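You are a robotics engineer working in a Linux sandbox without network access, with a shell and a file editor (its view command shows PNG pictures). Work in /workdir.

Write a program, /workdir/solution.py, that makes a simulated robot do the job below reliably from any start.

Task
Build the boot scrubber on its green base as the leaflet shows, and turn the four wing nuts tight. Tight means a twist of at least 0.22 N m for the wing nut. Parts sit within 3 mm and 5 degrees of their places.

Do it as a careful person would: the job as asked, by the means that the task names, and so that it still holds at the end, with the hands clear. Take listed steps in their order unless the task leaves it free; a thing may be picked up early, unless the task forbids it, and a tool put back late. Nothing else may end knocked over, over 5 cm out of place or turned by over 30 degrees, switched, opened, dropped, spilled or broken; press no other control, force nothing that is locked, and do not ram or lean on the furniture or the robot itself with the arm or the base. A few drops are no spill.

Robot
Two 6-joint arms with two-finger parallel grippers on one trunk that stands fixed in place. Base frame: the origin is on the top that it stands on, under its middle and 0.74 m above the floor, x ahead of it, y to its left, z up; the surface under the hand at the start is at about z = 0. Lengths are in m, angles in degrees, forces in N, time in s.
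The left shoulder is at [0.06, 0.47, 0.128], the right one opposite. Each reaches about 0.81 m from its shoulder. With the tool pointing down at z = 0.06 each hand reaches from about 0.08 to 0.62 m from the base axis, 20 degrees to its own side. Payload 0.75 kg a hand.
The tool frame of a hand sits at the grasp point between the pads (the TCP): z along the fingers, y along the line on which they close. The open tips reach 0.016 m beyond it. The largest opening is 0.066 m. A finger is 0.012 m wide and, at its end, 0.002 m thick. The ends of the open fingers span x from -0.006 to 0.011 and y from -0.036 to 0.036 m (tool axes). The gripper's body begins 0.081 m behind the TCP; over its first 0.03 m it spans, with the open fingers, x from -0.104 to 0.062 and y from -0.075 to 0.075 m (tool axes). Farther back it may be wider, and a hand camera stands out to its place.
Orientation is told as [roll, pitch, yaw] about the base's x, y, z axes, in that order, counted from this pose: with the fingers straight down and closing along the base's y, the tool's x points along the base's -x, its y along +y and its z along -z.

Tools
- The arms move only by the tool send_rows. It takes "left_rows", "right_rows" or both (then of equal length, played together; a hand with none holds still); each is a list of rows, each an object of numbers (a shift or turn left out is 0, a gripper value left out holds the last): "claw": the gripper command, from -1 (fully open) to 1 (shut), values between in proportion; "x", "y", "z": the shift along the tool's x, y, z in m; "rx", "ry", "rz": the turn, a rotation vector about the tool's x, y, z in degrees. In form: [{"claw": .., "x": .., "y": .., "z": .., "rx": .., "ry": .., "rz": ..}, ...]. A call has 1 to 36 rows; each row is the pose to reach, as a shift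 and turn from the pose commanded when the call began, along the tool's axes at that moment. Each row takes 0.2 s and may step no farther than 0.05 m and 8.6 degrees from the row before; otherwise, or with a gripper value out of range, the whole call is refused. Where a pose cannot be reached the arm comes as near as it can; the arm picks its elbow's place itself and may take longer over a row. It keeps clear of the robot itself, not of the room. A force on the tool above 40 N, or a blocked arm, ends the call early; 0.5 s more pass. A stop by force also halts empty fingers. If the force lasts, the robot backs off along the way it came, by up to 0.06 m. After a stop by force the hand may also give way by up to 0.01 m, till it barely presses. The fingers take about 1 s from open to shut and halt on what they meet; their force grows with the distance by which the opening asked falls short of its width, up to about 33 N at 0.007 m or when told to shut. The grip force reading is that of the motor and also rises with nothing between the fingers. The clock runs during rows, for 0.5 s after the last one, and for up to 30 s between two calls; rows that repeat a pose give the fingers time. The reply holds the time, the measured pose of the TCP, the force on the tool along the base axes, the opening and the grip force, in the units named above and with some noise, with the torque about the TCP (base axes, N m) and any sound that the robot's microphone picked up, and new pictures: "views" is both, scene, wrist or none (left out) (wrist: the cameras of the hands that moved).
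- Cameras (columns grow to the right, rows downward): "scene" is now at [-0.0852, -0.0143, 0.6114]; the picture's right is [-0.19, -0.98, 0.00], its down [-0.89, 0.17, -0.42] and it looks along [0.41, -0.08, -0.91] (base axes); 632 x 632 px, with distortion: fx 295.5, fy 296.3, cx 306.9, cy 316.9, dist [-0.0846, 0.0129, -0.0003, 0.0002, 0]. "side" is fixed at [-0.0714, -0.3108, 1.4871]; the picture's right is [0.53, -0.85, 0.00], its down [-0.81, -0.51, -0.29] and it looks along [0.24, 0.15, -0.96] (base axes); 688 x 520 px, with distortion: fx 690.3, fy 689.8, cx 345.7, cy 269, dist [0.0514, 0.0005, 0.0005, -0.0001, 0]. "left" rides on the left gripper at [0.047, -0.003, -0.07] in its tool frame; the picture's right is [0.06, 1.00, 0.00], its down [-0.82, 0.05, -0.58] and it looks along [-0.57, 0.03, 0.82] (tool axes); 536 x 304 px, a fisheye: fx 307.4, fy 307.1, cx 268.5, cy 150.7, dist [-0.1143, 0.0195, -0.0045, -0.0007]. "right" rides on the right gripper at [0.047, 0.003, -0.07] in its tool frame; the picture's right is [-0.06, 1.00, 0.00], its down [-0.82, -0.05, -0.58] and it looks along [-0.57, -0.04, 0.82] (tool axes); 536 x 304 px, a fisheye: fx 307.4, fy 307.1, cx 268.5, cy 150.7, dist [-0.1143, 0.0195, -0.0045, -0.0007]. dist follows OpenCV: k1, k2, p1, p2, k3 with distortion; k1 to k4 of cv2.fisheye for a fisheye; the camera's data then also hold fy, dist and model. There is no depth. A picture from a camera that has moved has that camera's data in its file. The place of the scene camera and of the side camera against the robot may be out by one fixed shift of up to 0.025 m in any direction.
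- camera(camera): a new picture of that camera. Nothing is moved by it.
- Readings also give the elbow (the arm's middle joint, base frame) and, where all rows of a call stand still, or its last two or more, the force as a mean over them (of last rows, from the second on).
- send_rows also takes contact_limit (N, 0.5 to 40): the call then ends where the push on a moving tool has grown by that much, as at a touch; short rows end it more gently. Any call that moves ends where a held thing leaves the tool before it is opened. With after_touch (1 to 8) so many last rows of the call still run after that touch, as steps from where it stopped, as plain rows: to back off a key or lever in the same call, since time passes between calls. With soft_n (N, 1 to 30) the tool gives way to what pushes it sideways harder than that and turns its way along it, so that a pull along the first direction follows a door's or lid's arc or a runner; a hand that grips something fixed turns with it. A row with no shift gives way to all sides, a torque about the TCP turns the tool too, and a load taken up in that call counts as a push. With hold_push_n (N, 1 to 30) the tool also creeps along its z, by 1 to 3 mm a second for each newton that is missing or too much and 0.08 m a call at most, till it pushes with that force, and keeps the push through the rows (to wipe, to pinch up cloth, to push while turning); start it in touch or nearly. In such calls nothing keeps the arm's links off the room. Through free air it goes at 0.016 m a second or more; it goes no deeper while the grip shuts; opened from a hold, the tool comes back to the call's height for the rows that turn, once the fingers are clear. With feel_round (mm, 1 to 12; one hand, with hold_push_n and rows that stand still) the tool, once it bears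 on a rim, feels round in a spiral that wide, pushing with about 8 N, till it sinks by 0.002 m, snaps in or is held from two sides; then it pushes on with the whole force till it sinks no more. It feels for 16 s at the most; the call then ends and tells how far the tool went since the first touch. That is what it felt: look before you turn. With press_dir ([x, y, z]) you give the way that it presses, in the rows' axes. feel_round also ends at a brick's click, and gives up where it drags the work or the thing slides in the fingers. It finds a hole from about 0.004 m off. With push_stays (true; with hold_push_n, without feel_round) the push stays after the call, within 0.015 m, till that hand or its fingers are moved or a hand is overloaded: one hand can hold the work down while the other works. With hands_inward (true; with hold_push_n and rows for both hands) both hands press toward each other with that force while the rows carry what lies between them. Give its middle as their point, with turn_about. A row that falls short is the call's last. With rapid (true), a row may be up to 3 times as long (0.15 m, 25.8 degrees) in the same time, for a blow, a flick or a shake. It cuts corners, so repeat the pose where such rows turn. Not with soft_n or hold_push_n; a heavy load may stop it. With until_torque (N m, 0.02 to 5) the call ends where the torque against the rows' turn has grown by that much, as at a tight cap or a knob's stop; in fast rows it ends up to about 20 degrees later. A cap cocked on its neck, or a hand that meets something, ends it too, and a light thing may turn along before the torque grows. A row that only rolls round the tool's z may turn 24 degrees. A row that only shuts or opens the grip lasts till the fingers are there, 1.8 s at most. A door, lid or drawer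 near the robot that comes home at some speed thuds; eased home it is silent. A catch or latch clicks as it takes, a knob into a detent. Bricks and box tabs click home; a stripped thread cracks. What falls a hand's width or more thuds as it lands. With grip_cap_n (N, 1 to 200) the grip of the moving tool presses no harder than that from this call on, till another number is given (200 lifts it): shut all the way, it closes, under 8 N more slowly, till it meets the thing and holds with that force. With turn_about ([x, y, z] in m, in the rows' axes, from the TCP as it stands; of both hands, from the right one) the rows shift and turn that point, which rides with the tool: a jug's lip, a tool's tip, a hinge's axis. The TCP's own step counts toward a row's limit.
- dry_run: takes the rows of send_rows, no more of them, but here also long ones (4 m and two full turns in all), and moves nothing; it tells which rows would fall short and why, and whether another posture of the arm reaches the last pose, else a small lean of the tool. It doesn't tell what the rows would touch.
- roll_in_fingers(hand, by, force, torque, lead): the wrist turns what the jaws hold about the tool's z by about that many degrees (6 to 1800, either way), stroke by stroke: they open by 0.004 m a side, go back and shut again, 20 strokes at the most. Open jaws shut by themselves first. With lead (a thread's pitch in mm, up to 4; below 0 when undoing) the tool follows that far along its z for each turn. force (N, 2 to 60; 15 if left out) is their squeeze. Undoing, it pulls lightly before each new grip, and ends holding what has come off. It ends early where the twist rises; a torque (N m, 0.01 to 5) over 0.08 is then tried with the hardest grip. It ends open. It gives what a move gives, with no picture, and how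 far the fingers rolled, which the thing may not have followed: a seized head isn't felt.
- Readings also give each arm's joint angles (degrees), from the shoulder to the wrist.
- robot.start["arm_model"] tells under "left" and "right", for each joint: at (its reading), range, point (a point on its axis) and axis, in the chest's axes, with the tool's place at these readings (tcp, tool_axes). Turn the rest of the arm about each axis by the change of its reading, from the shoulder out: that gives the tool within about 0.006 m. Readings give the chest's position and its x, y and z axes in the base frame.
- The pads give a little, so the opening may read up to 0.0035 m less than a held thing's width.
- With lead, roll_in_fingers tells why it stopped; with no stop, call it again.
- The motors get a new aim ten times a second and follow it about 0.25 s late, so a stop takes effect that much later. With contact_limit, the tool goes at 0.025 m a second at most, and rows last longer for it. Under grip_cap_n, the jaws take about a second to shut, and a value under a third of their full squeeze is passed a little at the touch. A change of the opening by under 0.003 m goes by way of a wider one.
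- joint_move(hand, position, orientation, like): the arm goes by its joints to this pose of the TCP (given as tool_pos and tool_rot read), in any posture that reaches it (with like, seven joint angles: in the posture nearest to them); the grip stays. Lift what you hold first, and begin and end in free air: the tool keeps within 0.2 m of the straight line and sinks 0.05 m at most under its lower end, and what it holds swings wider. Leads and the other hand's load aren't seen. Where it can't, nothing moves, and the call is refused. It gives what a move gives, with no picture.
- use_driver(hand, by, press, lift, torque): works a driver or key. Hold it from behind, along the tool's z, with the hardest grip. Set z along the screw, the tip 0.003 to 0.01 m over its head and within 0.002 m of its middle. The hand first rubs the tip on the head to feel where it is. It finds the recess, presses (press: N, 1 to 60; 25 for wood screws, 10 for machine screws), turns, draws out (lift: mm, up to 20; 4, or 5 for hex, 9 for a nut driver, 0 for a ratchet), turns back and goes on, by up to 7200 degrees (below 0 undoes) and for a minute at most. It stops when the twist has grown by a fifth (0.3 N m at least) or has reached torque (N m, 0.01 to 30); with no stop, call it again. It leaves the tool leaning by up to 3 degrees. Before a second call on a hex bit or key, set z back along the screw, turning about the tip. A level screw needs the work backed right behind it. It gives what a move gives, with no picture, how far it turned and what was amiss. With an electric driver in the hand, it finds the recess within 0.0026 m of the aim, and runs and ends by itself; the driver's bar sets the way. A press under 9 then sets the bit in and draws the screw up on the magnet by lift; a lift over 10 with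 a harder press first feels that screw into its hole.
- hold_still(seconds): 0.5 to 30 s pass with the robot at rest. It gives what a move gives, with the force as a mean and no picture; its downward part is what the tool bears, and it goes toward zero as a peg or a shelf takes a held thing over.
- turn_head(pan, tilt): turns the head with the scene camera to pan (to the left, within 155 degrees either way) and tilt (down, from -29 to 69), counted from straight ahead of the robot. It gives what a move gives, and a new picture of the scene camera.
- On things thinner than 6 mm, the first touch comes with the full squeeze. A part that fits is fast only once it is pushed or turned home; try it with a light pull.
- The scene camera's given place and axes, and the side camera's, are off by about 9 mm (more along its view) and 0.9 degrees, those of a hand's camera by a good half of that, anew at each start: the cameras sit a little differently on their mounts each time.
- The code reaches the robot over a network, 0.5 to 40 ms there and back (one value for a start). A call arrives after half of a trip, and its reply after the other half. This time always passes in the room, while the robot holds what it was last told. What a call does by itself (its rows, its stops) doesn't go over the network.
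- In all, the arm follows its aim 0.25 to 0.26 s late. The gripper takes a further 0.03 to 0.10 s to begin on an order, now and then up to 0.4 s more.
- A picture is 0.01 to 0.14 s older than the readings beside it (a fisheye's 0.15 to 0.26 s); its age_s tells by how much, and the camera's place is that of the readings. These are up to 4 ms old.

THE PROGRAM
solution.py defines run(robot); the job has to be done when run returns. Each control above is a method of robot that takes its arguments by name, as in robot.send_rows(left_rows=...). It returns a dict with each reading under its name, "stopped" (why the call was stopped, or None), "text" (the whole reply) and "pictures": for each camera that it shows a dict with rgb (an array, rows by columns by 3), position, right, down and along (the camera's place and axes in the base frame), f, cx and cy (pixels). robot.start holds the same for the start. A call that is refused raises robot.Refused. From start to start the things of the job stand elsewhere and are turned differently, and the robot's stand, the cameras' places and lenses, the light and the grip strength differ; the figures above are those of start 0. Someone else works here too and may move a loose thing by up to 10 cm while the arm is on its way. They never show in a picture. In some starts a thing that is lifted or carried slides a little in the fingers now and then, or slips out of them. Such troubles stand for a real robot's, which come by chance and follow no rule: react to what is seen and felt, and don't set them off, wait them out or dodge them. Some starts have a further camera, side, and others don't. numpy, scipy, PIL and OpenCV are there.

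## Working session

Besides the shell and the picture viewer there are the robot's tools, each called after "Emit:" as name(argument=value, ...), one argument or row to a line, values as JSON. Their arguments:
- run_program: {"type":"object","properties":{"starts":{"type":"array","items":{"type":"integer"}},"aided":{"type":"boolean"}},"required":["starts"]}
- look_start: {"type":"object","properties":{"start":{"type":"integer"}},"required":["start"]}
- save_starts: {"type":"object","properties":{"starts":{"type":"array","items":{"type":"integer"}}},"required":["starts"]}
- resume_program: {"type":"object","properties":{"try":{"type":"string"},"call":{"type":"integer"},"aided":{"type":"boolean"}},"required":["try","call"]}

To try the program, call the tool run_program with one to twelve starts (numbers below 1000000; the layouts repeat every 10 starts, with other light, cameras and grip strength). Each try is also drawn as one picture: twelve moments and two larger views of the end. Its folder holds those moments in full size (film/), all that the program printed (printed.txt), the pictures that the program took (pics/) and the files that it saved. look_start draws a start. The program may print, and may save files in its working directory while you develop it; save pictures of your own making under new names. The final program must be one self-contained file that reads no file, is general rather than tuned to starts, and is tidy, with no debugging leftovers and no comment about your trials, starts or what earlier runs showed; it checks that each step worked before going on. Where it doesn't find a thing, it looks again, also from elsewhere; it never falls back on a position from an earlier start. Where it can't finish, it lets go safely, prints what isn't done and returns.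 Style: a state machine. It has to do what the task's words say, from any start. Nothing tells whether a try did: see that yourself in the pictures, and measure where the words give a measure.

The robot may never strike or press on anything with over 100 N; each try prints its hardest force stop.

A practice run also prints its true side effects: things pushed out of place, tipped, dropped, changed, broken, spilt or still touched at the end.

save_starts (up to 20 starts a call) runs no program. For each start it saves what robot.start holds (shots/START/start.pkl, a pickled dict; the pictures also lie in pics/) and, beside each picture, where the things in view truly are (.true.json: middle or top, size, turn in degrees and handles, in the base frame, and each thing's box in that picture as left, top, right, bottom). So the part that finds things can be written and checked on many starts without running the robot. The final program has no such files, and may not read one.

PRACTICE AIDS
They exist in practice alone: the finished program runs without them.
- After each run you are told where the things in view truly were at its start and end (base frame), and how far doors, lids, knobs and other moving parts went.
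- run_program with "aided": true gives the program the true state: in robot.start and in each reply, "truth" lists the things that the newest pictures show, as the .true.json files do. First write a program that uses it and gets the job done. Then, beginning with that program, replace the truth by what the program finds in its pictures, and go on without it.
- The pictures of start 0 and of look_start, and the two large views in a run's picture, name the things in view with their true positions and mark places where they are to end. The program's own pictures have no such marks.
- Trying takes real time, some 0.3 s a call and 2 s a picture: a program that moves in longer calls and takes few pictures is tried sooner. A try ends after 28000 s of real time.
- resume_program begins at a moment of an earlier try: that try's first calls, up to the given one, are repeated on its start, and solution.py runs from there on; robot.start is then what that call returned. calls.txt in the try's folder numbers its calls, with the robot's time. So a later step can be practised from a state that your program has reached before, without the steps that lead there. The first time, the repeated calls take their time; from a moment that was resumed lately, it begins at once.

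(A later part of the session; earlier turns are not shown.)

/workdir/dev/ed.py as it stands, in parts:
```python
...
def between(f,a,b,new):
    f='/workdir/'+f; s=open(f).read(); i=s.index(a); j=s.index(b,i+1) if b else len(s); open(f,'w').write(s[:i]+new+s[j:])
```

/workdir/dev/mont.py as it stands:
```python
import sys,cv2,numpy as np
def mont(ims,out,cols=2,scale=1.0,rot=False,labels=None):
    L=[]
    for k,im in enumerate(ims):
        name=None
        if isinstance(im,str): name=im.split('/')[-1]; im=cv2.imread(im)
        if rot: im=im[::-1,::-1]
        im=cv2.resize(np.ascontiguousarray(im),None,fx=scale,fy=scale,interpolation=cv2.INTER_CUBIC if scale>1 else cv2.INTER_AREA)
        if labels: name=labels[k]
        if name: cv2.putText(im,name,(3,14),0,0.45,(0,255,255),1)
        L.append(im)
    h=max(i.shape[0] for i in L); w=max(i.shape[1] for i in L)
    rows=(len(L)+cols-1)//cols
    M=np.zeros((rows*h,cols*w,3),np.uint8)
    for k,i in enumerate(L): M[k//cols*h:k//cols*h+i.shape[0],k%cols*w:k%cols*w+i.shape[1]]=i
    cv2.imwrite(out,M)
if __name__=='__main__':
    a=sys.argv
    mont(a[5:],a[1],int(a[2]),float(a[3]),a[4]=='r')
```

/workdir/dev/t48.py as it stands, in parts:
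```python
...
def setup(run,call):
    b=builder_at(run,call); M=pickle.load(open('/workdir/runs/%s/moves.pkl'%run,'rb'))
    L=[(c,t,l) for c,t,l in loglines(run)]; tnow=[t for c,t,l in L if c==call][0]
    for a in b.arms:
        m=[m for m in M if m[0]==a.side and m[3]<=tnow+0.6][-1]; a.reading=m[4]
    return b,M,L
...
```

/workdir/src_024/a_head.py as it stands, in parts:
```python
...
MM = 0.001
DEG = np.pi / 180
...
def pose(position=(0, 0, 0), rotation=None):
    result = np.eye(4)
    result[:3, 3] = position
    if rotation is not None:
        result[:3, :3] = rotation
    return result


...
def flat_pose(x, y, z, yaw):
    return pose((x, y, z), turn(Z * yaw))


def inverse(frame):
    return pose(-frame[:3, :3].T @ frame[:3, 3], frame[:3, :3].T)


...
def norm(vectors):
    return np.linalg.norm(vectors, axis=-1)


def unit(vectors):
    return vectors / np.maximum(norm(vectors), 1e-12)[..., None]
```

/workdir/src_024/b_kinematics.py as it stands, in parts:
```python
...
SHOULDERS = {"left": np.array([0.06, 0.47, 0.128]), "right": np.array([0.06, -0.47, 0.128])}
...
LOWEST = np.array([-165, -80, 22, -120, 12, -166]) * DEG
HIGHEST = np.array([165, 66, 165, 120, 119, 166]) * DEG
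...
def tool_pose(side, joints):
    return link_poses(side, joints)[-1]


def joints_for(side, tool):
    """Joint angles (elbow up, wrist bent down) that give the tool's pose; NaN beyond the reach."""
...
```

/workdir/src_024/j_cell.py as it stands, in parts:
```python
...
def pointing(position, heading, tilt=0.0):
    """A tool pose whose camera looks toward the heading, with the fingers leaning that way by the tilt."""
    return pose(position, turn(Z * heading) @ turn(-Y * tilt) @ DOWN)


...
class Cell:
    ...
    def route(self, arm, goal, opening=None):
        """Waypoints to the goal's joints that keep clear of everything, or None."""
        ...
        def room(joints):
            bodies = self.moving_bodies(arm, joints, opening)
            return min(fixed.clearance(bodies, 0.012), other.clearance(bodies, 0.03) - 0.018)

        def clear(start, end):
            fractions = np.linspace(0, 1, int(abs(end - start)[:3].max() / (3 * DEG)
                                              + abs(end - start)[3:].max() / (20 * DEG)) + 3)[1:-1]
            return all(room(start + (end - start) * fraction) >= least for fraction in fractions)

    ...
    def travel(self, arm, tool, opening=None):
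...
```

```bash
cd /workdir; cat src/f_search.py src/e_parts.py src/b_kinematics.py; cat dev/t43.py
```

```text
# ---------------------------------------------------------------- finding things by their colours

REWARDS = np.zeros((12, 12), np.float32)
REWARDS[:, TABLE] = -1
REWARDS[np.diag_indices(12)] = 1
REWARDS[TABLE] = np.where(np.arange(12) == TABLE, 0, -1)
REWARDS[TABLE, CLUTTER] = REWARDS[CLUTTER] = 0
REWARDS[STEEL, (PAPER, GREEN)] = 0.5
REWARDS[BLADE, (TABLE, PAPER, STEEL)] = (0, 0.7, 1)
REWARDS[PAPER, STEEL] = -1


class Pattern:
    """Points inside a shape, level by level, with the material that a camera should see there."""

    def __init__(self, slices, spacing, period=2 * np.pi):
        """A slice is (material, share of the score, x span, y span, z), in mm."""
        self.groups = []
        for material, share, xs, ys, z in slices:
            axes = [np.linspace(*span, max(2, round(abs(span[1] - span[0]) / spacing) + 1)) for span in (xs, ys)]
            points = np.array(list(itertools.product(*axes))) * MM
            self.groups.append((material, share / len(points), points, z * MM))
        self.anchor = self.groups[0][2].mean(0)
        radius = max(norm(points).max() for _, _, points, _ in self.groups)
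        self.yaw_step, self.period = min(5 * MM / radius, 20 * DEG), period


class Ground:
    """The pictures' labels laid out flat over a patch of the table, at any height."""

    def __init__(self, views, centre=(0.375, 0.0), half=(0.5, 0.9), cell=4 * MM):
        self.views, self.cell, self.labels = views, cell, [view.labels.copy() for view in views]
        self.corner = np.asarray(centre, float)[:2] - half
        self.shape = tuple(np.round(2 * np.broadcast_to(half, 2) / cell).astype(int))
        self.cells = self.corner + cell * np.indices(self.shape).reshape(2, -1).T
        self.pixels = {}
        for view, labels in zip(views, self.labels):
            labels[view.silhouette(view.screens, 4)] = CLUTTER

    def explain(self, bodies, grow=2):
        """Takes known things out of the search."""
        for view, labels in zip(self.views, self.labels):
            labels[view.silhouette(bodies, grow)] = CLUTTER

    def crop_to_table(self):
        """Takes the wall and the floor out of the search."""
        for view, labels in zip(self.views, self.labels):
            _, patches, stats, _ = cv2.connectedComponentsWithStats(
                cv2.erode((labels == TABLE).astype(np.uint8), np.ones((3, 3), np.uint8)))
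            pixels = np.argwhere((stats[:, cv2.CC_STAT_AREA] > 1500)[patches] & (patches > 0))[:, ::-1]
            inside = np.zeros_like(labels)
            if len(pixels):
                cv2.fillConvexPoly(inside, cv2.convexHull(pixels.astype(np.int32)), 1)
            labels[cv2.erode(inside, np.ones((5, 5), np.uint8)) == 0] = CLUTTER

    def layer(self, height):
        height = round(height, 3)
        if height not in self.pixels:
            points = np.c_[self.cells, np.full(len(self.cells), height)]
            index, best, first = np.full(len(points), -1, np.int32), np.full(len(points), 0.4), 0
            for view in self.views:
                pixels, central = view.project(points), unit(points - view.eye) @ view.frame[:3, 2]
                better = view.shows(pixels) & (central > best)
                index[better] = first + np.round(pixels[better]) @ (1, view.rgb.shape[1])
                best[better], first = central[better], first + view.labels.size
            self.pixels[height] = index
        return np.concatenate([labels.ravel() for labels in self.labels] + [[CLUTTER]])[self.pixels[height]]

    def best(self, pattern, level=0.0, allowed=on_table, yaws=None):
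        """The best score and pose of a pattern that rests at the given level.

        The middle of the pattern's first slice has to lie on its own colour, at an allowed place."""
        rewards = [REWARDS[material][self.layer(level + z)] * share for material, share, _, z in pattern.groups]
        anchor = pattern.anchor
        seeds = np.flatnonzero((rewards[0] > 0) & allowed(self.cells))
        seeds = seeds[::len(seeds) // 1500 + 1]
        if yaws is None:
            yaws = np.arange(0, pattern.period, pattern.yaw_step)
        best = (-1.0, None)
        for yaw in yaws if len(seeds) else ():
            spin = turn(Z * yaw)[:2, :2]
            score = 0
            for reward, (_, _, points, _) in zip(rewards, pattern.groups):
                steps = np.round((points - anchor) @ spin.T / self.cell).astype(int) @ (self.shape[1], 1)
                score = score + reward.take(seeds[:, None] + steps, mode="clip").sum(1)
            if score.max() > best[0]:
                middle = self.cells[seeds[score > score.max() - 0.01]]
                middle = middle[norm(middle - self.cells[seeds[score.argmax()]]) < 15 * MM].mean(0)
                best = (score.max(), flat_pose(*(middle - spin @ anchor), level, yaw))
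        return best


def agreement(view, body, scene):
    """How well the picture's colours suit the body where it should show: from -1 to 1."""
    pixels = np.argwhere(view.silhouette([body]) & ~view.silhouette(view.screens, 3))[:, ::-1]
    pixels = pixels[::len(pixels) // 700 + 1]
    pixels = pixels[view.shows(pixels)]
    if len(pixels) < 10:
        return 0.0
    rays = view.rays(pixels)
    depth, material = cast([body], view.eye, rays)
    visible = np.isfinite(depth) & (depth <= cast(scene, view.eye, rays)[0])
    return REWARDS[material, view.labels[pixels[:, 1], pixels[:, 0]]][visible].sum() / (visible.sum() + 1)


def skin(solids, count, random):
    """Points spread evenly over the outside of a shape, with their normals and materials."""
    solids = [solid for solid in solids if solid.material not in (HOLE, RIDGE)]
    corners = Body(solids, pose()).corners()
    points = random.uniform(corners.min(0) - MM, corners.max(0) + MM, (60 * count, 3))
    distances = np.array([solid.distance(points) for solid in solids])
    chosen = np.flatnonzero(abs(distances.min(0) - 0.5 * MM) < 0.5 * MM)[:count]
    owners = [solids[index] for index in distances.argmin(0)[chosen]]
    normals = [solid.planes[(solid.planes @ np.r_[point, 1]).argmax(), :3] for solid, point in zip(owners, points[chosen])]
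    return points[chosen], np.array(normals), np.array([solid.material for solid in owners])


class Traces:
    """What pictures from several sides show that the known things do not explain."""

    def __init__(self, views, scene):
        self.views, self.depths, self.gains, self.random = views, [], [], np.random.default_rng(0)
        matches = np.maximum(REWARDS, np.eye(12, dtype=np.float32))
        for view in views:
            pixels = np.indices(view.labels.shape)[::-1].reshape(2, -1).T
            depth, expected = cast(scene + view.screens, view.eye, view.rays(pixels))
            fitting, explained = matches[:, view.labels.ravel()], matches[expected, view.labels.ravel()]
            gains = fitting - explained + 0.25 * (1 - fitting) * (1 - explained)
            self.gains.append(gains * ((expected != CLUTTER) & view.shows(pixels)))
            self.depths.append(depth)

    def gain(self, points, materials, normals=None):
        """How much better the pictures are explained by the materials at the points, on average."""
        total = 0
        for view, depth, gains in zip(self.views, self.depths, self.gains):
            pixels, toward = view.project(points), view.eye - points
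            index = np.where(view.shows(pixels), np.round(pixels) @ (1, view.rgb.shape[1]), 0).astype(int)
            facing = 1 if normals is None else 4 * np.maximum((normals * unit(toward)).sum(-1), 0)
            total = total + gains[materials, index] * facing * (norm(toward) < depth[index] + 3 * MM)
        return total / len(self.views)

    def best_poses(self, solids, centre, radius):
        """The poses, turned in any way, at which a shape explains most: (score, pose), best first."""
        random = self.random
        points, normals, materials = skin(solids, 160, random)
        middle = points.mean(0)
        levers = np.maximum(np.sqrt(points.var(0).sum() - points.var(0)), 0.015)

        def scores(places, spins):
            turned = spins.as_matrix().transpose(0, 2, 1)
            return self.gain((points - middle) @ turned + places[:, None], materials, normals @ turned).mean(1)

        spots = random.uniform((-radius, -radius, 0), (radius, radius, 0.13), (60000, 3)) + centre * (1, 1, 0)
        promise = np.max([self.gain(spots, material) for material in set(materials)], 0).clip(0.01) ** 4
        places = spots[random.choice(len(spots), 6000, p=promise / promise.sum())]
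        spins = Rotation.from_quat(random.normal(size=(len(places), 4)))
        score = np.concatenate([scores(places[i:i + 1000], spins[i:i + 1000]) for i in range(0, len(places), 1000)])
        for count, stride in zip(np.geomspace(100, 12, 30).astype(int), np.geomspace(0.012, MM, 30)):
            kept = np.argsort(-score)[:count].repeat(14)
            steps = stride * random.normal(size=(len(kept), 6)) * (random.random((len(kept), 6)) < 0.5)
            steps[::14] = 0
            places = places[kept] + spins[kept].apply(steps[:, :3])
            spins = spins[kept] * Rotation.from_rotvec(steps[:, 3:] / levers)
            score = scores(places, spins)
            best = score.reshape(-1, 14).argmax(1) + np.arange(count) * 14
            places, spins, score = places[best], spins[best], score[best]
        return [(score[i], pose(places[i], spins[i].as_matrix()) @ pose(-middle)) for i in np.argsort(-score)]


def surround(x, y, share, z=0):
    """Slices of bare table on the four sides of a shape."""
    return [(TABLE, share / 4, xs, ys, z) for a in SIGNS
            for xs, ys in (((a * x, a * x), (-y / 2, y / 2)), ((-x / 2, x / 2), (a * y, a * y)))]


def sole_pattern(colour):
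    return Pattern([(colour, 0.25, (-42, 42), (-8, 8), 40), (colour, 0.25, (-42, 42), (-8, 8), 22),
                    (WOOD, 0.25, (-81, -54), (-10, 10), 12), (WOOD, 0.25, (54, 81), (-10, 10), 12)], 9, np.pi)


def fallen_sole_pattern(colour):
    return Pattern([(colour, 0.4, (-42, 42), (20, 41), 22), (WOOD, 0.3, (-81, 81), (3, 13), 26),
                    (WOOD, 0.15, (-81, -54), (3, 13), 8), (WOOD, 0.15, (54, 81), (3, 13), 8)], 8)


BASE_PATTERN = Pattern([(GREEN, 0.2, (-8, 8), (-8, 8), 6), (GREEN, 0.8, (-90, 90), (-130, 130), 6)], 20, np.pi)
SIDE_PATTERN = Pattern([(YELLOW, 0.4, (-45, 45), (22, 42), 33), (WOOD, 0.4, (-81, 81), (-13, 13), 38),
                        (WOOD, 0.2, (-81, 81), (-13, 13), 12)], 11)
FALLEN_SIDE_PATTERN = Pattern([(YELLOW, 0.25, (-45, 45), (-12, 12), 58), (YELLOW, 0.25, (-45, 45), (-12, 12), 40),
                               (WOOD, 0.25, (-81, -58), (-16, 16), 30), (WOOD, 0.25, (58, 81), (-16, 16), 30)], 11, np.pi)
STRIP_PATTERN = Pattern([(GREEN, 1.0, (-82, 82), (-11, 11), 6)], 8, np.pi)
BAR_PATTERN = Pattern([(STEEL, 0.3, (100, 125), (-10, 10), 3), (STEEL, 0.3, (-125, -100), (-10, 10), 3),
                       (BLADE, 0.2, (-90, 90), (-9, 6), 3), (BLADE, 0.2, (-90, 90), (11.5, 11.5), 31)], 8)
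FALLEN_BAR_PATTERN = Pattern([(STEEL, 0.5, (-88, 88), (-6, 16), 2), (BLADE, 0.25, (-125, 125), (-11, -11), 6),
                              (BLADE, 0.25, (-125, 125), (-11, -11), 22)], 8)
SPACER_PATTERN = Pattern([(BLACK, 0.5, (-4, 4), (-4, 4), 28), (BLACK, 0.5, (-4, 4), (-4, 4), 6),
                          *surround(38, 38, 0.8, 18)], 4, 1 * DEG)
FALLEN_SPACER_PATTERN = Pattern([(BLACK, 1.0, (-14, 14), (-6, 6), 12), *surround(34, 24, 0.8, 12)], 4, np.pi)
NUT_PATTERN = Pattern([(STEEL, 0.7, (-5, 5), (-5, 5), 8), (BLADE, 0.15, (11, 17), (0, 0), 14),
                       (BLADE, 0.15, (-17, -11), (0, 0), 14), *surround(30, 30, 0.8, 8)], 4, np.pi)
LEAFLET_PATTERN = Pattern([(PAPER, 0.1, (6, 10), (-4, 4), 12)]
                          + [(PAPER, 0.3, (0.6 * z,) * 2, (-205, 205), z) for z in (12, 130, 250)], 20)


# ---------------------------------------------------------------- the kit and the hands (mm)

SIGNS = (-1, 1)
STUDS = [(68 * a, 112 * b) for a in SIGNS for b in SIGNS]
STUD_TOP, PIN_TOP, RACK_TOP, FEET = 121, 20, 14, 3 * MM
BASE = ([box((-94.7, 94.7), (-134.6, 134.6), (0, 6), GREEN)]
        + [lathe(x, y, [(10.4, 6), (10.4, 22)], GREEN) for x, y in STUDS]
        + [lathe(x, y, [(3.75, 22), (3.75, STUD_TOP - 0.8), (3, STUD_TOP)], STEEL) for x, y in STUDS]
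        + [lathe(68 * a, y, [(2.5, 6), (2.5, PIN_TOP - 2), (1, PIN_TOP)], STEEL, 12)
           for a in SIGNS for y in (-69, -23, 23, 69)])


def sole_brush(colour):
    return [box((-85, 85), (-14, 14), (0, 16), WOOD), box((-46, 46), (-11, 11), (16, 45), colour, False),
            *(mouth(68 * a, 0, 16, 3.3) for a in SIGNS)]


SCRAPER_BAR = [box((-128, 128), (-13, 13), (0, 4), STEEL), box((-91, 91), (10, 13), (4, 31.9), BLADE),
               box((-91, 91), (10, 13), (31.9, 32), RIDGE), *(mouth(112 * a, 0, 4, 4.4, RIDGE) for a in SIGNS)]
SIDE_BRUSH = [box((-85, 85), (-17, 17), (0, 40), WOOD), box((-50, 50), (17, 46), (4, 36), YELLOW, False),
              *(mouth(68 * a, 0, 40, 4.4) for a in SIGNS)]
COVER_STRIP = [box((-85, 85), (-14, 14), (0, 8), GREEN), *(mouth(68 * a, 0, 8, 4.4) for a in SIGNS)]
RACK = [box((38 * a, 52 * a), (-22, 22), (0, RACK_TOP - 3), CLUTTER, False) for a in SIGNS]
SPACER_TUBE = [lathe(0, 0, [(10.9, 0), (10.9, 35)], BLACK, 24), *(mouth(0, 0, z, 4.5) for z in (0, 35))]
WING = np.array([(8, 2), (15, 5.5), (19.5, 14), (19.3, 17), (17.3, 19), (13.5, 17.7), (8, 11.5)])
WING_NUT = [lathe(0, 0, [(8.8, 0.2), (8.5, 11.9)], STEEL), mouth(0, 0, 12, 8.5, RIDGE), mouth(0, 0, 12.1, 4.4),
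            mouth(0, 0, 0.15, 8.7, RIDGE), mouth(0, 0, 0.05, 4.4),
            *(plate(WING * (a, 1), (-1.8, 1.8), BLADE) for a in SIGNS),
            *(plate(np.r_[WING[i:i + 2], WING[i:i + 2] + (0, 0.15)] * (a, 1), (-1.8, 1.8), RIDGE)
              for a in SIGNS for i in (4, 5))]
LEAFLET = [plate([(0, 0), (157, 260), (165, 255), (10, 0)], (-217, 217), PAPER)]
PALM = [box((-20, 20), (-75, 75), (-110, -81), CLUTTER, False), box((-38, 32), (-30, 30), (-225, -95), CLUTTER, False),
        box((-104, -38), (-22, 22), (-140, -98), CLUTTER, False), box((20, 62), (-12, 12), (-92, -72), CLUTTER, False)]
ARM_FOOT = [lathe(0, 0, [(108, -128), (108, -120), (72, -50)], CLUTTER, 8, False),
            box((-200, -60), (-50, 50), (-128, -60), CLUTTER, False)]
ARM_LINKS = ([box((-32, 32), (-58, 58), (-55, 18), CLUTTER, False)],
             [box((-24, 24), (-42, 42), (-15, 318), CLUTTER, False), box((-24, 80), (-52, 52), (255, 322), CLUTTER, False)],
             [box((-20, 205), (-48, 48), (-22, 24), CLUTTER, False)],
             [box((-100, 18), (-36, 36), (-22, 24), CLUTTER, False)])
POLE = [plate([(-27, 0), (27, 0), (-90, 450), (-170, 450)], (-27, 27), CLUTTER, False), lathe(0, 0, [(50, 0), (50, 30)], CLUTTER, 8, False)]


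def finger(side, sections, material):
    """The finger on the given side of a shut hand, from (z, x span, y span) sections."""
    return Solid(np.array([(x, side * y, z) for z, xs, ys in sections for x in xs for y in ys]) * MM,
                 material, material != CLUTTER)


FINGER_TIP = [(16, (-1.4, 8.6), (0, 1.6)), (-25, (-16.3, 16.7), (4.1, 19.5))]
FINGER_ROOT = [(-25, (-17, 17.5), (4, 20)), (-58, (-28, 28), (2, 28)), (-81, (-22, 22), (0, 40))]
FINGER_TIPS = {side: [finger(side, FINGER_TIP, BLACK)] for side in SIGNS}
FINGERS = {side: [finger(side, FINGER_TIP, CLUTTER), finger(side, FINGER_ROOT, CLUTTER)] for side in SIGNS}


def finger_bodies(tool, opening, shapes=FINGERS):
    return [Body(shapes[side], tool @ pose(side * opening / 2 * Y)) for side in SIGNS]


def arm_bodies(side, joints, opening):
    *links, tool = link_poses(side, joints)
    return [Body(ARM_FOOT, pose(SHOULDERS[side])), *map(Body, ARM_LINKS, links), Body(PALM, tool),
            *finger_bodies(tool, opening)]


# ---------------------------------------------------------------- the arms' build

SHOULDERS = {"left": np.array([0.06, 0.47, 0.128]), "right": np.array([0.06, -0.47, 0.128])}
UPPER_ARM, FOREARM, HAND = np.array([0.06, 0.0, 0.3]), 0.3, 0.1997
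LINKS = ((Z, 0 * X), (Y, 0 * X), (Y, UPPER_ARM), (X, FOREARM * X), (Y, 0 * X), (X, 0 * X))
LINK_TO_TOOL = pose(HAND * X, [[0, 0, 1], [0, 1, 0], [-1, 0, 0]])
DOWN = np.diag([-1.0, 1.0, -1.0])
LOWEST = np.array([-165, -80, 22, -120, 12, -166]) * DEG
HIGHEST = np.array([165, 66, 165, 120, 119, 166]) * DEG


def link_poses(side, joints):
    """The poses of the six links and, last, of the tool."""
    frames = [pose(SHOULDERS[side])]
    for (axis, offset), angle in zip(LINKS, joints - np.array([0, 0, np.pi / 2, 0, 0, 0])):
        frames.append(frames[-1] @ pose(offset, turn(axis * angle)))
    return frames[1:] + [frames[-1] @ LINK_TO_TOOL]


def tool_pose(side, joints):
    return link_poses(side, joints)[-1]


def joints_for(side, tool):
    """Joint angles (elbow up, wrist bent down) that give the tool's pose; NaN beyond the reach."""
    wrist = tool[:3, 3] - HAND * tool[:3, 2] - SHOULDERS[side]
    upper, kink = norm(UPPER_ARM), np.arctan2(UPPER_ARM[0], UPPER_ARM[2])
    cosine = (wrist @ wrist - upper ** 2 - FOREARM ** 2) / (2 * upper * FOREARM)
    if abs(cosine) > 1:
        return np.full(6, np.nan)
    bend, waist = np.arccos(cosine), np.arctan2(wrist[1], wrist[0])
    shoulder = (np.arctan2(np.hypot(wrist[0], wrist[1]), wrist[2]) - kink
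                - np.arctan2(FOREARM * np.sin(bend), upper + FOREARM * cosine))
    forearm = turn(Z * waist) @ turn(Y * (shoulder + bend + kink - np.pi / 2))
    rest = forearm.T @ tool[:3, :3] @ LINK_TO_TOOL[:3, :3].T
    return np.array([waist, shoulder, bend + kink, np.arctan2(rest[1, 0], -rest[2, 0]),
                     np.arccos(np.clip(rest[0, 0], -1, 1)), np.arctan2(rest[0, 1], rest[0, 2])])


def jacobian(side, joints):
    """How the tool shifts and turns per radian of each joint."""
    *links, tool = link_poses(side, joints)
    axes = np.array([link[:3, :3] @ axis for link, (axis, _) in zip(links, LINKS)])
    return np.r_[np.cross(axes, [tool[:3, 3] - link[:3, 3] for link in links]).T, axes.T]


def read_pose(reply, side):
    rotation = Rotation.from_euler("xyz", reply[side + "_tool_rot"], degrees=True).as_matrix()
    return pose(reply[side + "_tool_pos"], rotation @ DOWN)


# replay measure_held on recorded pictures: run, optional kind filter
from rec import *
import sys
SC=np.array([1e3,1e3,1e3,1/DEG,1/DEG,1/DEG])
def replay(run,only=None,verbose=False):
    L=list(loglines(run)); P=pics_of(run)[0]; res=[]; b=None
    for i,(c,t,s) in enumerate(L):
        if s.startswith('== grasp'): head=s; b=None; gc=c
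        if s.startswith('== '): state=s.split()[1]
        if ' 0.0 -> ' in s and 'open' in s: opening=nums(s)[-1]*MM
        if s.startswith('  held') and (only is None or only in head):
            v=nums(s); watching='True' in s
            if b is None:
                b=builder_at(run,c); m=re.match(r'== grasp (\w+) (.*) seat (\w+) tilt (\d+)',head); arm=b.arms[m[1]=='right']; kind=[k for k in SEARCH_ORDER if k.name==m[2]][0]
                at=np.array(nums(head.split(' at ')[1])[:3])*MM; part=Part(kind,pose(at)); b.bench.parts=[p for p in b.bench.parts if p.seat is not None or p.kind is not kind or norm(p.frame[:3,3]-at)>0.04]+[part]; seat=int(m[3])
                view_at(b,run,c-watching,opening)
                best=min(((norm(gap(nudged(b.bench.seat_frame(kind,seat)@sp,np.array(v[1:7])/SC)@g.tool,arm.tool)*[1,1,1,.1,.1,.1]),j,k) for j,g in enumerate(kind.grips) for k,sp in enumerate(kind.turns)))
                grip=kind.grips[best[1]]; b.move=Move(arm,part,grip,b.bench.seat_frame(kind,seat)@kind.turns[best[2]],seat); b.cell.held[arm]=part,inverse(grip.tool); arm.shut=True
            other=b.cell.other(arm); b.watching=watching
            arm.look=lambda: view_at(b,run,c-watching,opening)[0]; other.look=lambda: view_at(b,run,c)[0]; arm.opening=opening
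            try: r=b.measure_held(search=state=='align')
            except Setback as e: print(run,c,e); continue
            new=np.r_[gap(part.frame,b.move.target),gap(inverse(grip.tool@b.cell.held[arm][1]),pose())]*np.tile(SC,2); old=np.array(v[1:13])
            d=new-old; res.append((r-v[0],abs(d[:3]).max()))
            if verbose or abs(d[:3]).max()>1.2 or r<v[0]-0.08: print(run,c,state,kind.name,'%.2f->%.2f'%(v[0],r),'old',old[:3],old[[6,8,10]],'new',new[:3].round(1),new[[6,8,10]].round(1),flush=True)
    res=np.array(res); print(run,len(res),'mean share change %.3f'%res[:,0].mean(),'median shift %.2f'%np.median(res[:,1]))
for run in sys.argv[2:]: replay(run,None if sys.argv[1]=='all' else sys.argv[1])
```

```bash
cd /workdir/dev; cat lib.py | head -40; cat dbg.py | head -120; python3 t48.py 2>&1 | cut -c1-200 | head -60
```

```text
import glob,pickle,os,sys,json,time
SRC='/workdir/src'
def source(upto='z'):
    return ''.join(open(f).read() for f in sorted(glob.glob(SRC+'/[a-z]_*.py')) if os.path.basename(f)[0]<=upto)
for _f in sorted(glob.glob(SRC+'/[a-z]_*.py')): exec(compile(open(_f).read(),_f,'exec'))
np.set_printoptions(precision=3,suppress=True,linewidth=170)
from mont import mont
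def draw(view,bodies,scene,scale=2,reach=2,crop=None,gamma=1.0):
    im=np.clip((view.rgb[...,::-1]/255)**gamma*255,0,255).astype(np.uint8)
    im=cv2.resize(im,None,fx=scale,fy=scale,interpolation=cv2.INTER_CUBIC)
    for b in bodies:
        e=Edges(view,b,scene)
        if not len(e.points): continue
        off,tr=e.search(reach)
        for p,o,t in zip(e.pixels,off,tr):
            c=(0,255,0) if t>0.25 and abs(o)<0.5 else (0,255,255) if t>0.25 and abs(o)<1 else (0,0,255) if t>0.25 else (255,0,255)
            q=(p+0.5)*scale-0.5
            cv2.circle(im,(int(q[0]*8),int(q[1]*8)),8,c,-1,cv2.LINE_AA,3)
    if crop is not None:
        x0,y0,x1,y1=[max(0,int(c*scale)) for c in crop]; im=im[y0:y1,x0:x1]
    return im
R0=np.diag([-1.,1,-1])
def tool(r,side): return pose(r[side+'_tool_pos'],Rotation.from_euler('xyz',r[side+'_tool_rot'],degrees=True).as_matrix()@R0)
PAL=np.array([(200,200,200),(0,160,0),(60,140,220),(0,0,0),(0,0,255),(0,255,255),(80,80,80),(255,0,255),(255,255,255),(255,120,0),(255,120,0),(255,120,0)],np.uint8)
def pics_of(run):
    """my call counter -> picture file"""
    d='/workdir/runs/'+run; files=sorted((f for f in glob.glob(d+'/pics/*.png') if not os.path.basename(f).startswith('000')),key=lambda f:int(os.path.basename(f).split('_')[0]))
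    calls=[int(l.split()[0]) for l in open(d+'/calls.txt') if l.split()[-1] in('camera','turn_head')]
    return dict(zip(calls,files)),len(calls),len(files)
def load_pic(f):
    p=json.load(open(f[:-4]+'.json')); p['rgb']=cv2.imread(f)[...,::-1]; return p
from lib import *
SC=np.array([1e3,1e3,1e3,1/DEG,1/DEG,1/DEG])
_log=[None]; CALLS=[0]; NOW=[0.0]; TRUTH={}; _n=[0]
def log(*a):
    if _log[0] is None: _log[0]=open('log.txt','a')
    print('[%d %.0f c%.0f]'%(CALLS[0],NOW[0],time.process_time()),*[np.round(x,2) if isinstance(x,(np.ndarray,float)) else x for x in a],file=_log[0],flush=True)
class Spy:
    def __init__(s,robot): s._r=robot; s.start=robot.start; s.Refused=robot.Refused; s.last=robot.start
    def __getattr__(s,name):
        f=getattr(s._r,name)
        def g(**k):
            r=f(**k); CALLS[0]+=1; NOW[0]=r.get('time_s',NOW[0]); s.last=r
            if r.get('truth'): TRUTH['now']=r['truth']
            t=r.get('text','')
            if r.get('stopped') or 'out of reach' in t or any(not a.startswith(('left','right','chest','pictures','truth','text','head','time_s','stopped','taken','stops so far')) for a in r): log('!!',name,(r.get('stopped') or '')[:90],{a:b for a,b in r.items() if not a.startswith(('left','right','chest','pictures','truth','text','head','time_s','stopped','stops so far'))},[a for a in r if 'reach' in a])
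            return r
        return g
def overlay(view,bodies,scene,scale=1.0):
    im=cv2.resize(np.ascontiguousarray(view.rgb[...,::-1]),None,fx=scale,fy=scale,interpolation=cv2.INTER_CUBIC)
    for b in bodies:
        e=Edges(view,b,scene)
        if not len(e.points): continue
        off,tr=e.search(2)
        for p,o,t in zip(e.pixels,off,tr):
            c=(0,255,0) if t>0.25 and abs(o)<0.5 else (0,255,255) if t>0.25 and abs(o)<1 else (0,0,255) if t>0.25 else (255,0,255)
            q=(p+0.5)*scale-0.5; cv2.circle(im,(int(q[0]*8),int(q[1]*8)),6,c,-1,cv2.LINE_AA,3)
    return im
def snap(tag,ims):
    h=max(i.shape[0] for i in ims); name='d%03d_%d_%s.jpg'%(CALLS[0],_n[0],tag); _n[0]=(_n[0]+1)%10
    cv2.imwrite(name,np.hstack([np.pad(i,((0,h-i.shape[0]),(0,0),(0,0))) for i in ims]),[1,90]); return name
_fit=fit
def fit(sightings,beliefs,reaches=(6,3,2)):
    s=_fit(sightings,beliefs,reaches); tag=sys._getframe(1).f_code.co_name
    if tag not in ('place_head','find_leaflet','sight_fingers'):
        V=list(dict.fromkeys(v for v,_,_ in sightings))
        name=snap(tag,[overlay(v,[b for w,b,_ in sightings if w is v],[c for w,_,c in sightings if w is v][0],1.5) for v in V])
    else: name=tag
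    if tag!='place_head': log('   fit',name,' '.join('%.0f/%.0f'%tuple(x) for x in s),*['| '+' '.join('%.1f'%x for x in b.strain()*b.sigma*SC) for b in beliefs])
    return s
def truth_of(part):
    name=part.kind.name.split()[-2:]; c=carry(part.frame,(lambda p:(p.min(0)+p.max(0))/2)(np.concatenate([s.corners for s in part.solids])))
    T=[t for t in TRUTH.get('now',[]) if name[0] in t['name']]
    if not T: return 'no truth'
    t=min(T,key=lambda t:norm(np.array(t['centre'])-c))
    return 'truth-est %s yaw %.1f'%(((np.array(t['centre'])-c)*1e3).round(1),wrap(t['yaw']*DEG-yaw_of(part.frame),np.pi/2)/DEG)
def save_state(b):
    c=b.cell; B=b.bench
    pickle.dump(dict(arms=[(a.calibration,a.mount,a.trim,a.finger_sighting,a.base_sightings) for a in b.arms],base=B.base.frame,leaf=[l.frame for l in B.leaflet],head=(B.head_shift,B.head_turn),
        parts=[(p.kind.name,p.frame,p.seat) for p in B.parts],astray=[p.astray for p in B.parts],racks=[r.frame for r in B.racks],upset=[k.name for k in B.upset],unexplained=B.unexplained,step=None if b.surveyed_for is None else [k.name for k in b.surveyed_for],calls=CALLS[0]),open('state_%d.pkl'%CALLS[0],'wb'))
def load_state(b,path):
    S=pickle.load(open(path,'rb')); B=b.bench; CALLS[0]=S['calls']
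    for a,s in zip(b.arms,S['arms']): a.calibration,a.mount,a.trim,a.finger_sighting,a.base_sightings=s; a.lose_aim()
    B.base=Body(BASE,S['base']); B.leaflet=[Body(LEAFLET,f) for f in S['leaf']]; B.head_shift,B.head_turn=S['head']; B.parts=[]
    for n,f,seat in S['parts']:
        p=Part([k for k in SEARCH_ORDER if k.name==n][0],f); p.seat=seat; B.parts.append(p)
    for p,a in zip(B.parts,S.get('astray',[])): p.astray=a
    b.surveyed_for=[k for k in SEARCH_ORDER if k.name in S['step']] if isinstance(S['step'],list) else None; b.ready=True
    B.upset={k for k in SEARCH_ORDER if k.name in S.get('upset',[])}; B.racks=[Body(RACK,flattened(f)) for f in S.get('racks',[])]; B.unexplained=S.get('unexplained',B.unexplained)
def wrap_log(cls,name,after):
    f=getattr(cls,name)
    def g(self,*a,**k):
        r=f(self,*a,**k); after(self,r,*a,**k); return r
    g.__name__=name; setattr(cls,name,g)
def _glide(arm,r,tool,*a,**k):
    if VERBOSE: log('     glide',arm.side[0],'z %.1f'%(tool[2,3]*1e3),'err',(gap(arm.tool,tool)*SC).round(1),'F',arm.reply[arm.side+'_wrist_force'],'o %.1f'%(arm.opening*1e3),'STOP' if r else '')
VERBOSE=True
wrap_log(Arm,'glide',_glide)
wrap_log(Cell,'survey',lambda c,r,*a,**k:log('stock',' '.join('%s(%d,%d)'%(p.kind.name[:3],*(p.frame[:2,3]*1e3)) for p in c.bench.parts if p.seat is None)))
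wrap_log(Cell,'adjust',lambda c,r:log('adjust',r,c.bench.base.frame[:3,3]*1e3,yaw_of(c.bench.base.frame)/DEG))
wrap_log(Builder,'measure_held',lambda b,r,**k:log('  held %.2f'%r,b.watching,'from target',(gap(b.move.part.frame,b.move.target)*SC).round(1),'in hand',(gap(inverse(b.move.grip.tool@b.cell.held[b.move.arm][1]),pose())*SC).round(1)))
_ag=agreement
def agreement(view,body,scene):
    a=_ag(view,body,scene); log('   agree %.2f'%a,sys._getframe(1).f_code.co_name); return a
MOVES=[]
_send=Arm.send
def send(arm,aims,opening=None,**o):
    before=(NOW[0],arm.aim,arm.reading,arm.aim_age<np.inf); r=_send(arm,aims,opening,**o)
    MOVES.append((arm.side,before,np.array(aims,np.float32),NOW[0],arm.reading,arm.load,bool(r),sys._getframe(1).f_locals.get('free',False),sys._getframe(1).f_locals.get('last'),arm.trim.copy(),o)); return r
Arm.send=send
def drive(robot,resume=None,until=None,prepare=None):
    import traceback
    robot=Spy(robot); t=time.time()
    if resume and 'left' not in robot.start.get('pictures',{}) or resume and 'right' not in robot.start['pictures'] or resume and 'left_tool_pos' not in robot.start:
        r=dict(robot._r.hold_still(seconds=0.5)); r['pictures']={s:robot._r.camera(camera=s)['pictures'][s] for s in SHOULDERS}; robot.start=r
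    b=Builder(robot); state=b.get_ready
    if resume: load_state(b,resume); b.cell.adjust(); CALLS[0]+=3; state=b.choose
    if prepare: prepare(b)
    while state:
        name=state.__name__
        if name=='choose': save_state(b)
        if until and until(b,name): break
        m=b.move; log('==',name,*([m.arm.side,m.part.kind.name,'seat',m.seat,'tilt %.0f'%(m.grip.tilt/DEG),'at',(m.part.frame[:3,3]*1e3).round(),round(yaw_of(m.part.frame)/DEG),'to',(m.target[:2,3]*1e3).round()] if name in('inspect','grasp','draw_near') else []))
        def logged():
            try: return state()
            except Exception as e:
                log('SETBACK',name,repr(e),'' if isinstance(e,Setback) else traceback.format_exc()); raise
        logged.__name__=name
        try:
            if name in('finish','report'): state=b.advance(state)
            else: state=b.advance(logged)
        except Exception: print('CRASH',traceback.format_exc()[-300:]); break
    print('t %.0f calls %d'%(NOW[0],CALLS[0]))
    log('real %.0f'%(time.time()-t)); pickle.dump(MOVES,open('moves.pkl','wb')); return b
wrap_log(Builder,'twist_torque',lambda b,r:log('    torque',r,'J6 %.1f'%(b.move.arm.reading[5]/DEG),'z %.1f'%((b.move.arm.tool@inverse(b.move.grip.tool)-b.move.target)[2,3]*1e3),'o %.1f'%(b.move.arm.opening*1e3),'F',b.move.arm.reply[b.move.arm.side+'_wrist_force']))
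wrap_log(Bench,'still_there',lambda B,r,*a:log('  still_there',r))
wrap_log(Bench,'pinpoint',lambda B,r,v,p,*a:log('  pinpoint',r,(p.frame[:3,3]*1e3).round(1),round(yaw_of(p.frame)/DEG,1)))
wrap_log(Builder,'on_pegs',lambda b,r:log('  on_pegs',r))
wrap_log(Builder,'feel_around',lambda b,r,*a:log('  FEEL',a))
wrap_log(Arm,'set_opening',lambda a,r,o:log('     open',a.side[0],'%.1f -> %.1f'%(o*1e3,r*1e3)))
wrap_log(Cell,'go_and_see',lambda c,r,arm,*a,**k:log('  go_and_see',arm.side[0],r))
_trace=Bench.trace
def trace(B,views,part,radius):
    pickle.dump(dict(views=[(dict(rgb=v.rgb,f=v.focal[0],fy=v.focal[1],cx=v.centre[0],cy=v.centre[1],dist=v.dist,model='fisheye',position=v.eye,right=v.frame[:3,0],down=v.frame[:3,1],along=v.frame[:3,2]),[(_SOL.index(id(s.solids)),s.frame) for s in v.screens]) for v in views],
        base=B.base.frame,leaf=[l.frame for l in B.leaflet],racks=[r.frame for r in B.racks],parts=[(p.kind.name,p.frame,p.seat) for p in B.parts if p is not part],part=(part.kind.name,part.frame),radius=radius),open('hunt_%d.pkl'%CALLS[0],'wb'))
    r=_trace(B,views,part,radius); log('  TRACE',part.kind.name,r,len(views),(part.frame[:3,3]*1e3).round(),'up',part.frame[2,:3]); return r
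SOLIDS=[FINGERS[-1],FINGERS[1],ARM_FOOT,*ARM_LINKS,PALM]; _SOL=[id(s) for s in SOLIDS]
Bench.trace=trace
wrap_log(Bench,'track_base',lambda B,r,*a:log('  track_base',r,B.base.frame[:3,3]*1e3,yaw_of(B.base.frame)/DEG))
024_start66 arm [-79.817  44.4    44.473   0.579  91.023  82.997] [ 0.16  -0.074  0.107] other [ 0.038 -0.719  0.201]
side brush [ 0.223 -0.056 -0.002] 17.341078573300397
 start []
  lifted 0.22 0.5 [-79.839  31.294  45.899   0.593 102.704  83.095]
      0.5 ['p1-obs0/33:8']
      0.625 ['p1-obs0/33:10']
  lifted 0.27 0.4 [-79.897   8.676  70.92    0.588 100.301  83.011]
      0.25 ['p1-obs0/33:1']
      0.375 ['p1-obs0/33:10']
  lifted 0.27 0.28 [-80.021 -14.712  97.765   0.583  96.846  82.852]
      0.125 ['p1-obs0/33:7', 'p2-obs0/33:10']
      0.25 ['p1-obs0/33:5']
024_start67 arm [-67.841  55.671  29.361  23.753  84.51  -66.798] [ 0.366 -0.07   0.094] other [ 0.038 -0.719  0.2  ]
side brush [ 0.322 -0.068  0.   ] 178.09645737408604
 start []
  lifted 0.22 0.5 [-69.772  20.557  67.193  24.193  82.809 -69.681]
      0.375 ['p1-obs0/33:7', 'p2-obs0/33:7']
      0.5 ['p1-obs0/33:-6']
      0.625 ['p1-obs0/33:7']
  lifted 0.27 0.4 [-72.336   0.73   84.989  24.49   85.715 -71.184]
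      0.25 ['p1-obs0/33:6']
      0.375 ['p1-obs0/33:10']
  lifted 0.27 0.28 [-78.095 -21.193 107.331  25.207  87.75  -76.581]
      0.25 ['p1-obs0/33:5']
024_start61 arm [-63.843  53.385  29.442 -17.096 107.423 -41.33 ] [ 0.247 -0.037  0.108] other [ 0.037 -0.719  0.2  ]
spacer tube [ 0.215 -0.026  0.017] -90.01261931530188
 start []
  lifted 0.22 0.5 [-63.392  45.364  22.698 -19.123 121.6   -45.905]
      0.375 ['p2-obs0/33:10']
  lifted 0.27 0.4 [-61.923  16.008  62.779 -17.181 111.842 -40.67 ]
      0.125 ['p1-obs0/33:9', 'p2-obs0/33:10']
      0.25 ['p1-obs0/33:9']
  lifted 0.27 0.28 [-58.946  -8.077  93.353 -15.967 106.462 -35.719]
      0.125 ['p1-obs0/33:8', 'p2-obs0/33:7']
```

```bash
cd /workdir/dev; cat ed.py; cat t52.py; python3 - <<'E'
from ed import *
between('src/j_cell.py','        def clear(start, end):','    def travel(self, arm, tool','''        def clear(start, end):
            fractions = np.linspace(0, 1, int(abs(end - start)[:3].max() / (3 * DEG)
                                              + abs(end - start)[3:].max() / (20 * DEG)) + 3)[1:]
            return all(room(start + (end - start) * fraction) >= least for fraction in fractions)

        def lifted(joints, height, reach):
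            tool = tool_pose(arm.side, joints)
            outward = (tool[:3, 3] - SHOULDERS[arm.side]) * (1, 1, 0)
            spot = SHOULDERS[arm.side] * (1, 1, 0) + unit(outward) * min(norm(outward), reach)
            joints = joints_for(arm.side, pose(spot + Z * max(height, tool[2, 3]), tool[:3, :3]))
            return np.clip(joints - arm.offsets, LOWEST, HIGHEST) + arm.offsets

        def ways_up(end):
            """Clear ways up from an end; if need be, the whole arm is first raised and turned aside."""
            for first in [[]] + [[end + np.array([waist, -12, 0, 0, 0, 0]) * DEG] for waist in (0, 8, -8)]:
                for height, reach in ((0.22, 0.5), (0.27, 0.4), (0.27, 0.28)):
                    way = first + [lifted([end, *first][-1], height, reach)]
                    if not np.isnan(way).any() and all(map(clear, [end] + way, way)):
                        yield way

        for wanted in (0.011, 0.005) if not np.isnan(goal).any() else ():
            least = min(wanted, room(arm.joints) - MM, max(room(goal) - MM, 2 * MM))
            if room(goal) < least:
                break
            if clear(arm.joints, goal):
                return [goal]
            for up, down in itertools.product(*(itertools.islice(ways_up(end), 3) for end in (arm.joints, goal))):
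                if clear(up[-1], down[-1]):
                    return up + down[::-1] + [goal]
        return None

''')
E
cat > t53.py <<'E'
from t48 import *
for run,call,xy,yaw in (('024_start66',650,(223,-56),17),('024_start67',620,(327,-70),179),('024_start61',468,(215,-26),-90)):
    b,M,L=setup(run,call); arm=b.arms[0]; cell=b.cell
    part=min(b.bench.parts,key=lambda p:norm(p.frame[:2,3]*1e3-xy)+1e3*(p.seat is not None))
    arm.opening=0.033
    m=[m for m in M if m[0]=='left' and m[3]<=[t for c,t,l in L if c<=call and 'open l 0.0' in l][-1]+0.6][-1]
    t0=tool_pose('left',m[4]+arm.offsets)
    if run[-2:]=='67': part.frame=flat_pose(.3274,-.0699,0,178.6*DEG)
    cell.held[arm]=part,inverse(t0)@part.frame
    print(run,[l for c,t,l in L if c<=call and l.startswith('== grasp')][-1])
    for xy in ((0.3,0.35),(0.15,0.25),(0.45,0.3),(0.2,-0.05)):
        goal=joints_for('left',pointing((*xy,0.1),np.arctan2(xy[1]-.47,xy[0]-.06)))
        t=time.time(); r=cell.route(arm,goal); print('  ',xy,None if r is None else (np.array(r)[:,:3]/DEG).round().tolist(),'%.2fs'%(time.time()-t))
E
python3 t53.py
```

```text
def sub(f,*pairs):
    f='/workdir/'+f; s=open(f).read()
    for a,b in zip(pairs[::2],pairs[1::2]):
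        assert a in s,(f,a); s=s.replace(a,b)
    open(f,'w').write(s)
def between(f,a,b,new):
    f='/workdir/'+f; s=open(f).read(); i=s.index(a); j=s.index(b,i+1) if b else len(s); open(f,'w').write(s[:i]+new+s[j:])
from rec import *
run='024_start64'; P=pics_of(run)[0]
calls=[c-1 for c,t,l in loglines(run) if l.startswith('stock')][:7]
b=builder_at(run,calls[0]); B=b.bench; v0=view_at(b,run,calls[0])[0]
for c in calls:
    v=View(load_pic(P[c])); v.frame=v0.frame@inverse(v0.given)@v.given
    base=Body(BASE,B.base.frame); s=fit([(v,base,[base])],[Belief([base],(4*MM,4*MM,1e-5),(1e-4,1e-4,2*DEG))],(4,3,2))
    print(c,s,base.frame[:3,3]*1e3,yaw_of(base.frame)/DEG)
im=cv2.imread(P[492]); cv2.imwrite('/workdir/v/a.jpg',cv2.resize(im[:220,200:340],None,fx=4,fy=4,interpolation=cv2.INTER_CUBIC))
024_start66 == grasp left side brush seat 1 tilt 0 at [223. -56.  -2.] 17 to [314. 259.]
   (0.3, 0.35) [[-80.0, 32.0, 44.0], [-80.0, 20.0, 65.0], [-27.0, -17.0, 110.0], [-27.0, -11.0, 128.0]] 0.14s
   (0.15, 0.25) [[-80.0, 31.0, 46.0], [-68.0, -23.0, 115.0], [-68.0, -17.0, 133.0]] 0.13s
   (0.45, 0.3) [[-80.0, 32.0, 44.0], [-80.0, 20.0, 65.0], [-24.0, 13.0, 75.0], [-24.0, 16.0, 93.0]] 0.15s
   (0.2, -0.05) [[-80.0, 32.0, 44.0], [-80.0, 20.0, 65.0], [-75.0, 31.0, 46.0], [-75.0, 40.0, 54.0]] 0.14s
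024_start67 == grasp left side brush seat None tilt 26 at [327. -70.   0.] 179 to [140.  75.]
   (0.3, 0.35) [[-68.0, 44.0, 29.0], [-70.0, 13.0, 80.0], [-27.0, -17.0, 110.0], [-27.0, -11.0, 128.0]] 0.18s
   (0.15, 0.25) [[-68.0, 44.0, 29.0], [-70.0, 13.0, 80.0], [-68.0, -23.0, 115.0], [-68.0, -17.0, 133.0]] 0.18s
   (0.45, 0.3) [[-68.0, 44.0, 29.0], [-70.0, 13.0, 80.0], [-24.0, 13.0, 75.0], [-24.0, 16.0, 93.0]] 0.18s
   (0.2, -0.05) [[-68.0, 44.0, 29.0], [-70.0, 13.0, 80.0], [-75.0, 31.0, 46.0], [-75.0, 40.0, 54.0]] 0.20s
024_start61 == grasp left spacer tube seat None tilt 68 at [215. -26.  17.] -90 to [ 80. 125.]
   (0.3, 0.35) [[-63.0, 45.0, 23.0], [-27.0, -17.0, 110.0], [-27.0, -11.0, 128.0]] 0.15s
   (0.15, 0.25) [[-63.0, 45.0, 23.0], [-68.0, -23.0, 115.0], [-68.0, -17.0, 133.0]] 0.13s
   (0.45, 0.3) [[-63.0, 45.0, 23.0], [-24.0, 13.0, 75.0], [-24.0, 16.0, 93.0]] 0.12s
   (0.2, -0.05) [[-75.0, 40.0, 54.0]] 0.02s
```

```bash
cd /workdir/dev; cat ../src/a_head.py | sed -n 1,84p; sed -n 60,121p ../src/c_solids.py
```

```text
"""Builds the boot scrubber on its green base with two soft arms and three cameras."""

import contextlib
import functools
import itertools

import cv2
import numpy as np
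from scipy import ndimage
from scipy.optimize import least_squares
from scipy.spatial import ConvexHull
from scipy.spatial.transform import Rotation

MM = 0.001
DEG = np.pi / 180
X, Y, Z = np.eye(3)


# ---------------------------------------------------------------- poses (4 x 4 matrices)

def pose(position=(0, 0, 0), rotation=None):
    result = np.eye(4)
    result[:3, 3] = position
    if rotation is not None:
        result[:3, :3] = rotation
    return result


def turn(vector):
    """Rotation matrix of a rotation vector."""
    return cv2.Rodrigues(np.asarray(vector, float))[0]


def turn_vector(rotation):
    return Rotation.from_matrix(rotation[:3, :3]).as_rotvec()


def flat_pose(x, y, z, yaw):
    return pose((x, y, z), turn(Z * yaw))


def inverse(frame):
    return pose(-frame[:3, :3].T @ frame[:3, 3], frame[:3, :3].T)


def carry(frame, points):
    return np.asarray(points, float) @ frame[:3, :3].T + frame[:3, 3]


def nudged(frame, step):
    """The pose shifted by step[:3] and turned about its own origin by step[3:], in outer axes."""
    return pose(frame[:3, 3] + step[:3], turn(step[3:]) @ frame[:3, :3])


def gap(frame, other):
    """The step that nudges `other` into `frame`."""
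    return np.r_[frame[:3, 3] - other[:3, 3], turn_vector(frame[:3, :3] @ other[:3, :3].T)]


def raised(frame, height):
    return pose(Z * height) @ frame


def yaw_of(frame):
    return np.arctan2(frame[1, 0], frame[0, 0])


def flattened(frame):
    """The upright pose on the table below a pose."""
    return flat_pose(*frame[:2, 3], 0, yaw_of(frame))


def wrap(angle, period=2 * np.pi):
    return (angle + period / 2) % period - period / 2


def norm(vectors):
    return np.linalg.norm(vectors, axis=-1)


def unit(vectors):
    return vectors / np.maximum(norm(vectors), 1e-12)[..., None]


def plate(outline, ys, material, sharp=True):
    """A piece with the same (x, z) outline between two y, in mm."""
    return Solid(np.array([(x, y, z) for x, z in outline for y in ys]) * MM, material, sharp)


def mouth(x, y, z, radius, material=HOLE):
    """The opening of a hole in a top face."""
    return lathe(x, y, [(radius, z - 0.05), (radius, z + 0.05)], material)


class Body:
    def __init__(self, solids, frame):
        self.solids, self.frame = solids, frame

    def outline(self, eye):
        """Ends, inner point and material of the edges that bound each piece as seen from the eye."""
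        local = np.r_[carry(inverse(self.frame), eye), 1]
        ends, inner, material = [np.zeros((0, 2, 3))], [np.zeros((0, 3))], [np.zeros(0, int)]
        for solid in self.solids:
            if solid.sharp:
                front = solid.faces @ local > 0
                ends.append(solid.ends[front[:, 0] != front[:, 1]])
                inner.append(np.tile(solid.middle, (len(ends[-1]), 1)))
                material.append(np.full(len(ends[-1]), solid.material))
        return np.concatenate(ends), np.concatenate(inner), np.concatenate(material)

    def corners(self):
        return carry(self.frame, np.concatenate([solid.corners for solid in self.solids]))


class Crowd:
    """Bodies that stand still, made ready for asking how near others come to them."""

    def __init__(self, bodies):
        self.pieces = [(solid, inverse(body.frame), carry(body.frame, solid.wire))
                       for body in bodies for solid in body.solids if solid.material not in (HOLE, RIDGE)]
        self.lows = np.array([wire.min(0) for _, _, wire in self.pieces]).reshape(-1, 3)
        self.highs = np.array([wire.max(0) for _, _, wire in self.pieces]).reshape(-1, 3)

    def clearance(self, bodies, enough=0.03):
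        """The least distance of the bodies from the crowd, or `enough` if it is more."""
        for solid, back, wire in Crowd(bodies).pieces:
            apart = np.maximum(self.lows - wire.max(0), wire.min(0) - self.highs).max(1)
            for i in np.flatnonzero(apart < max(enough, 0)):
                other, other_back, other_wire = self.pieces[i]
                enough = min(enough, other.distance(carry(other_back, wire)).min(),
                             solid.distance(carry(back, other_wire)).min())
        return enough


def cast(bodies, eye, rays):
    """Distance to and material of the first thing that each ray meets."""
    depth, material = np.full(len(rays), np.inf), np.full(len(rays), TABLE)
    for body in bodies:
        local_eye, local_rays = carry(inverse(body.frame), eye), rays @ body.frame[:3, :3]
        for solid in body.solids:
            entry = solid.entry(local_eye, local_rays)
            closer = entry < depth
            depth[closer], material[closer] = entry[closer], solid.material
    return depth, material
```

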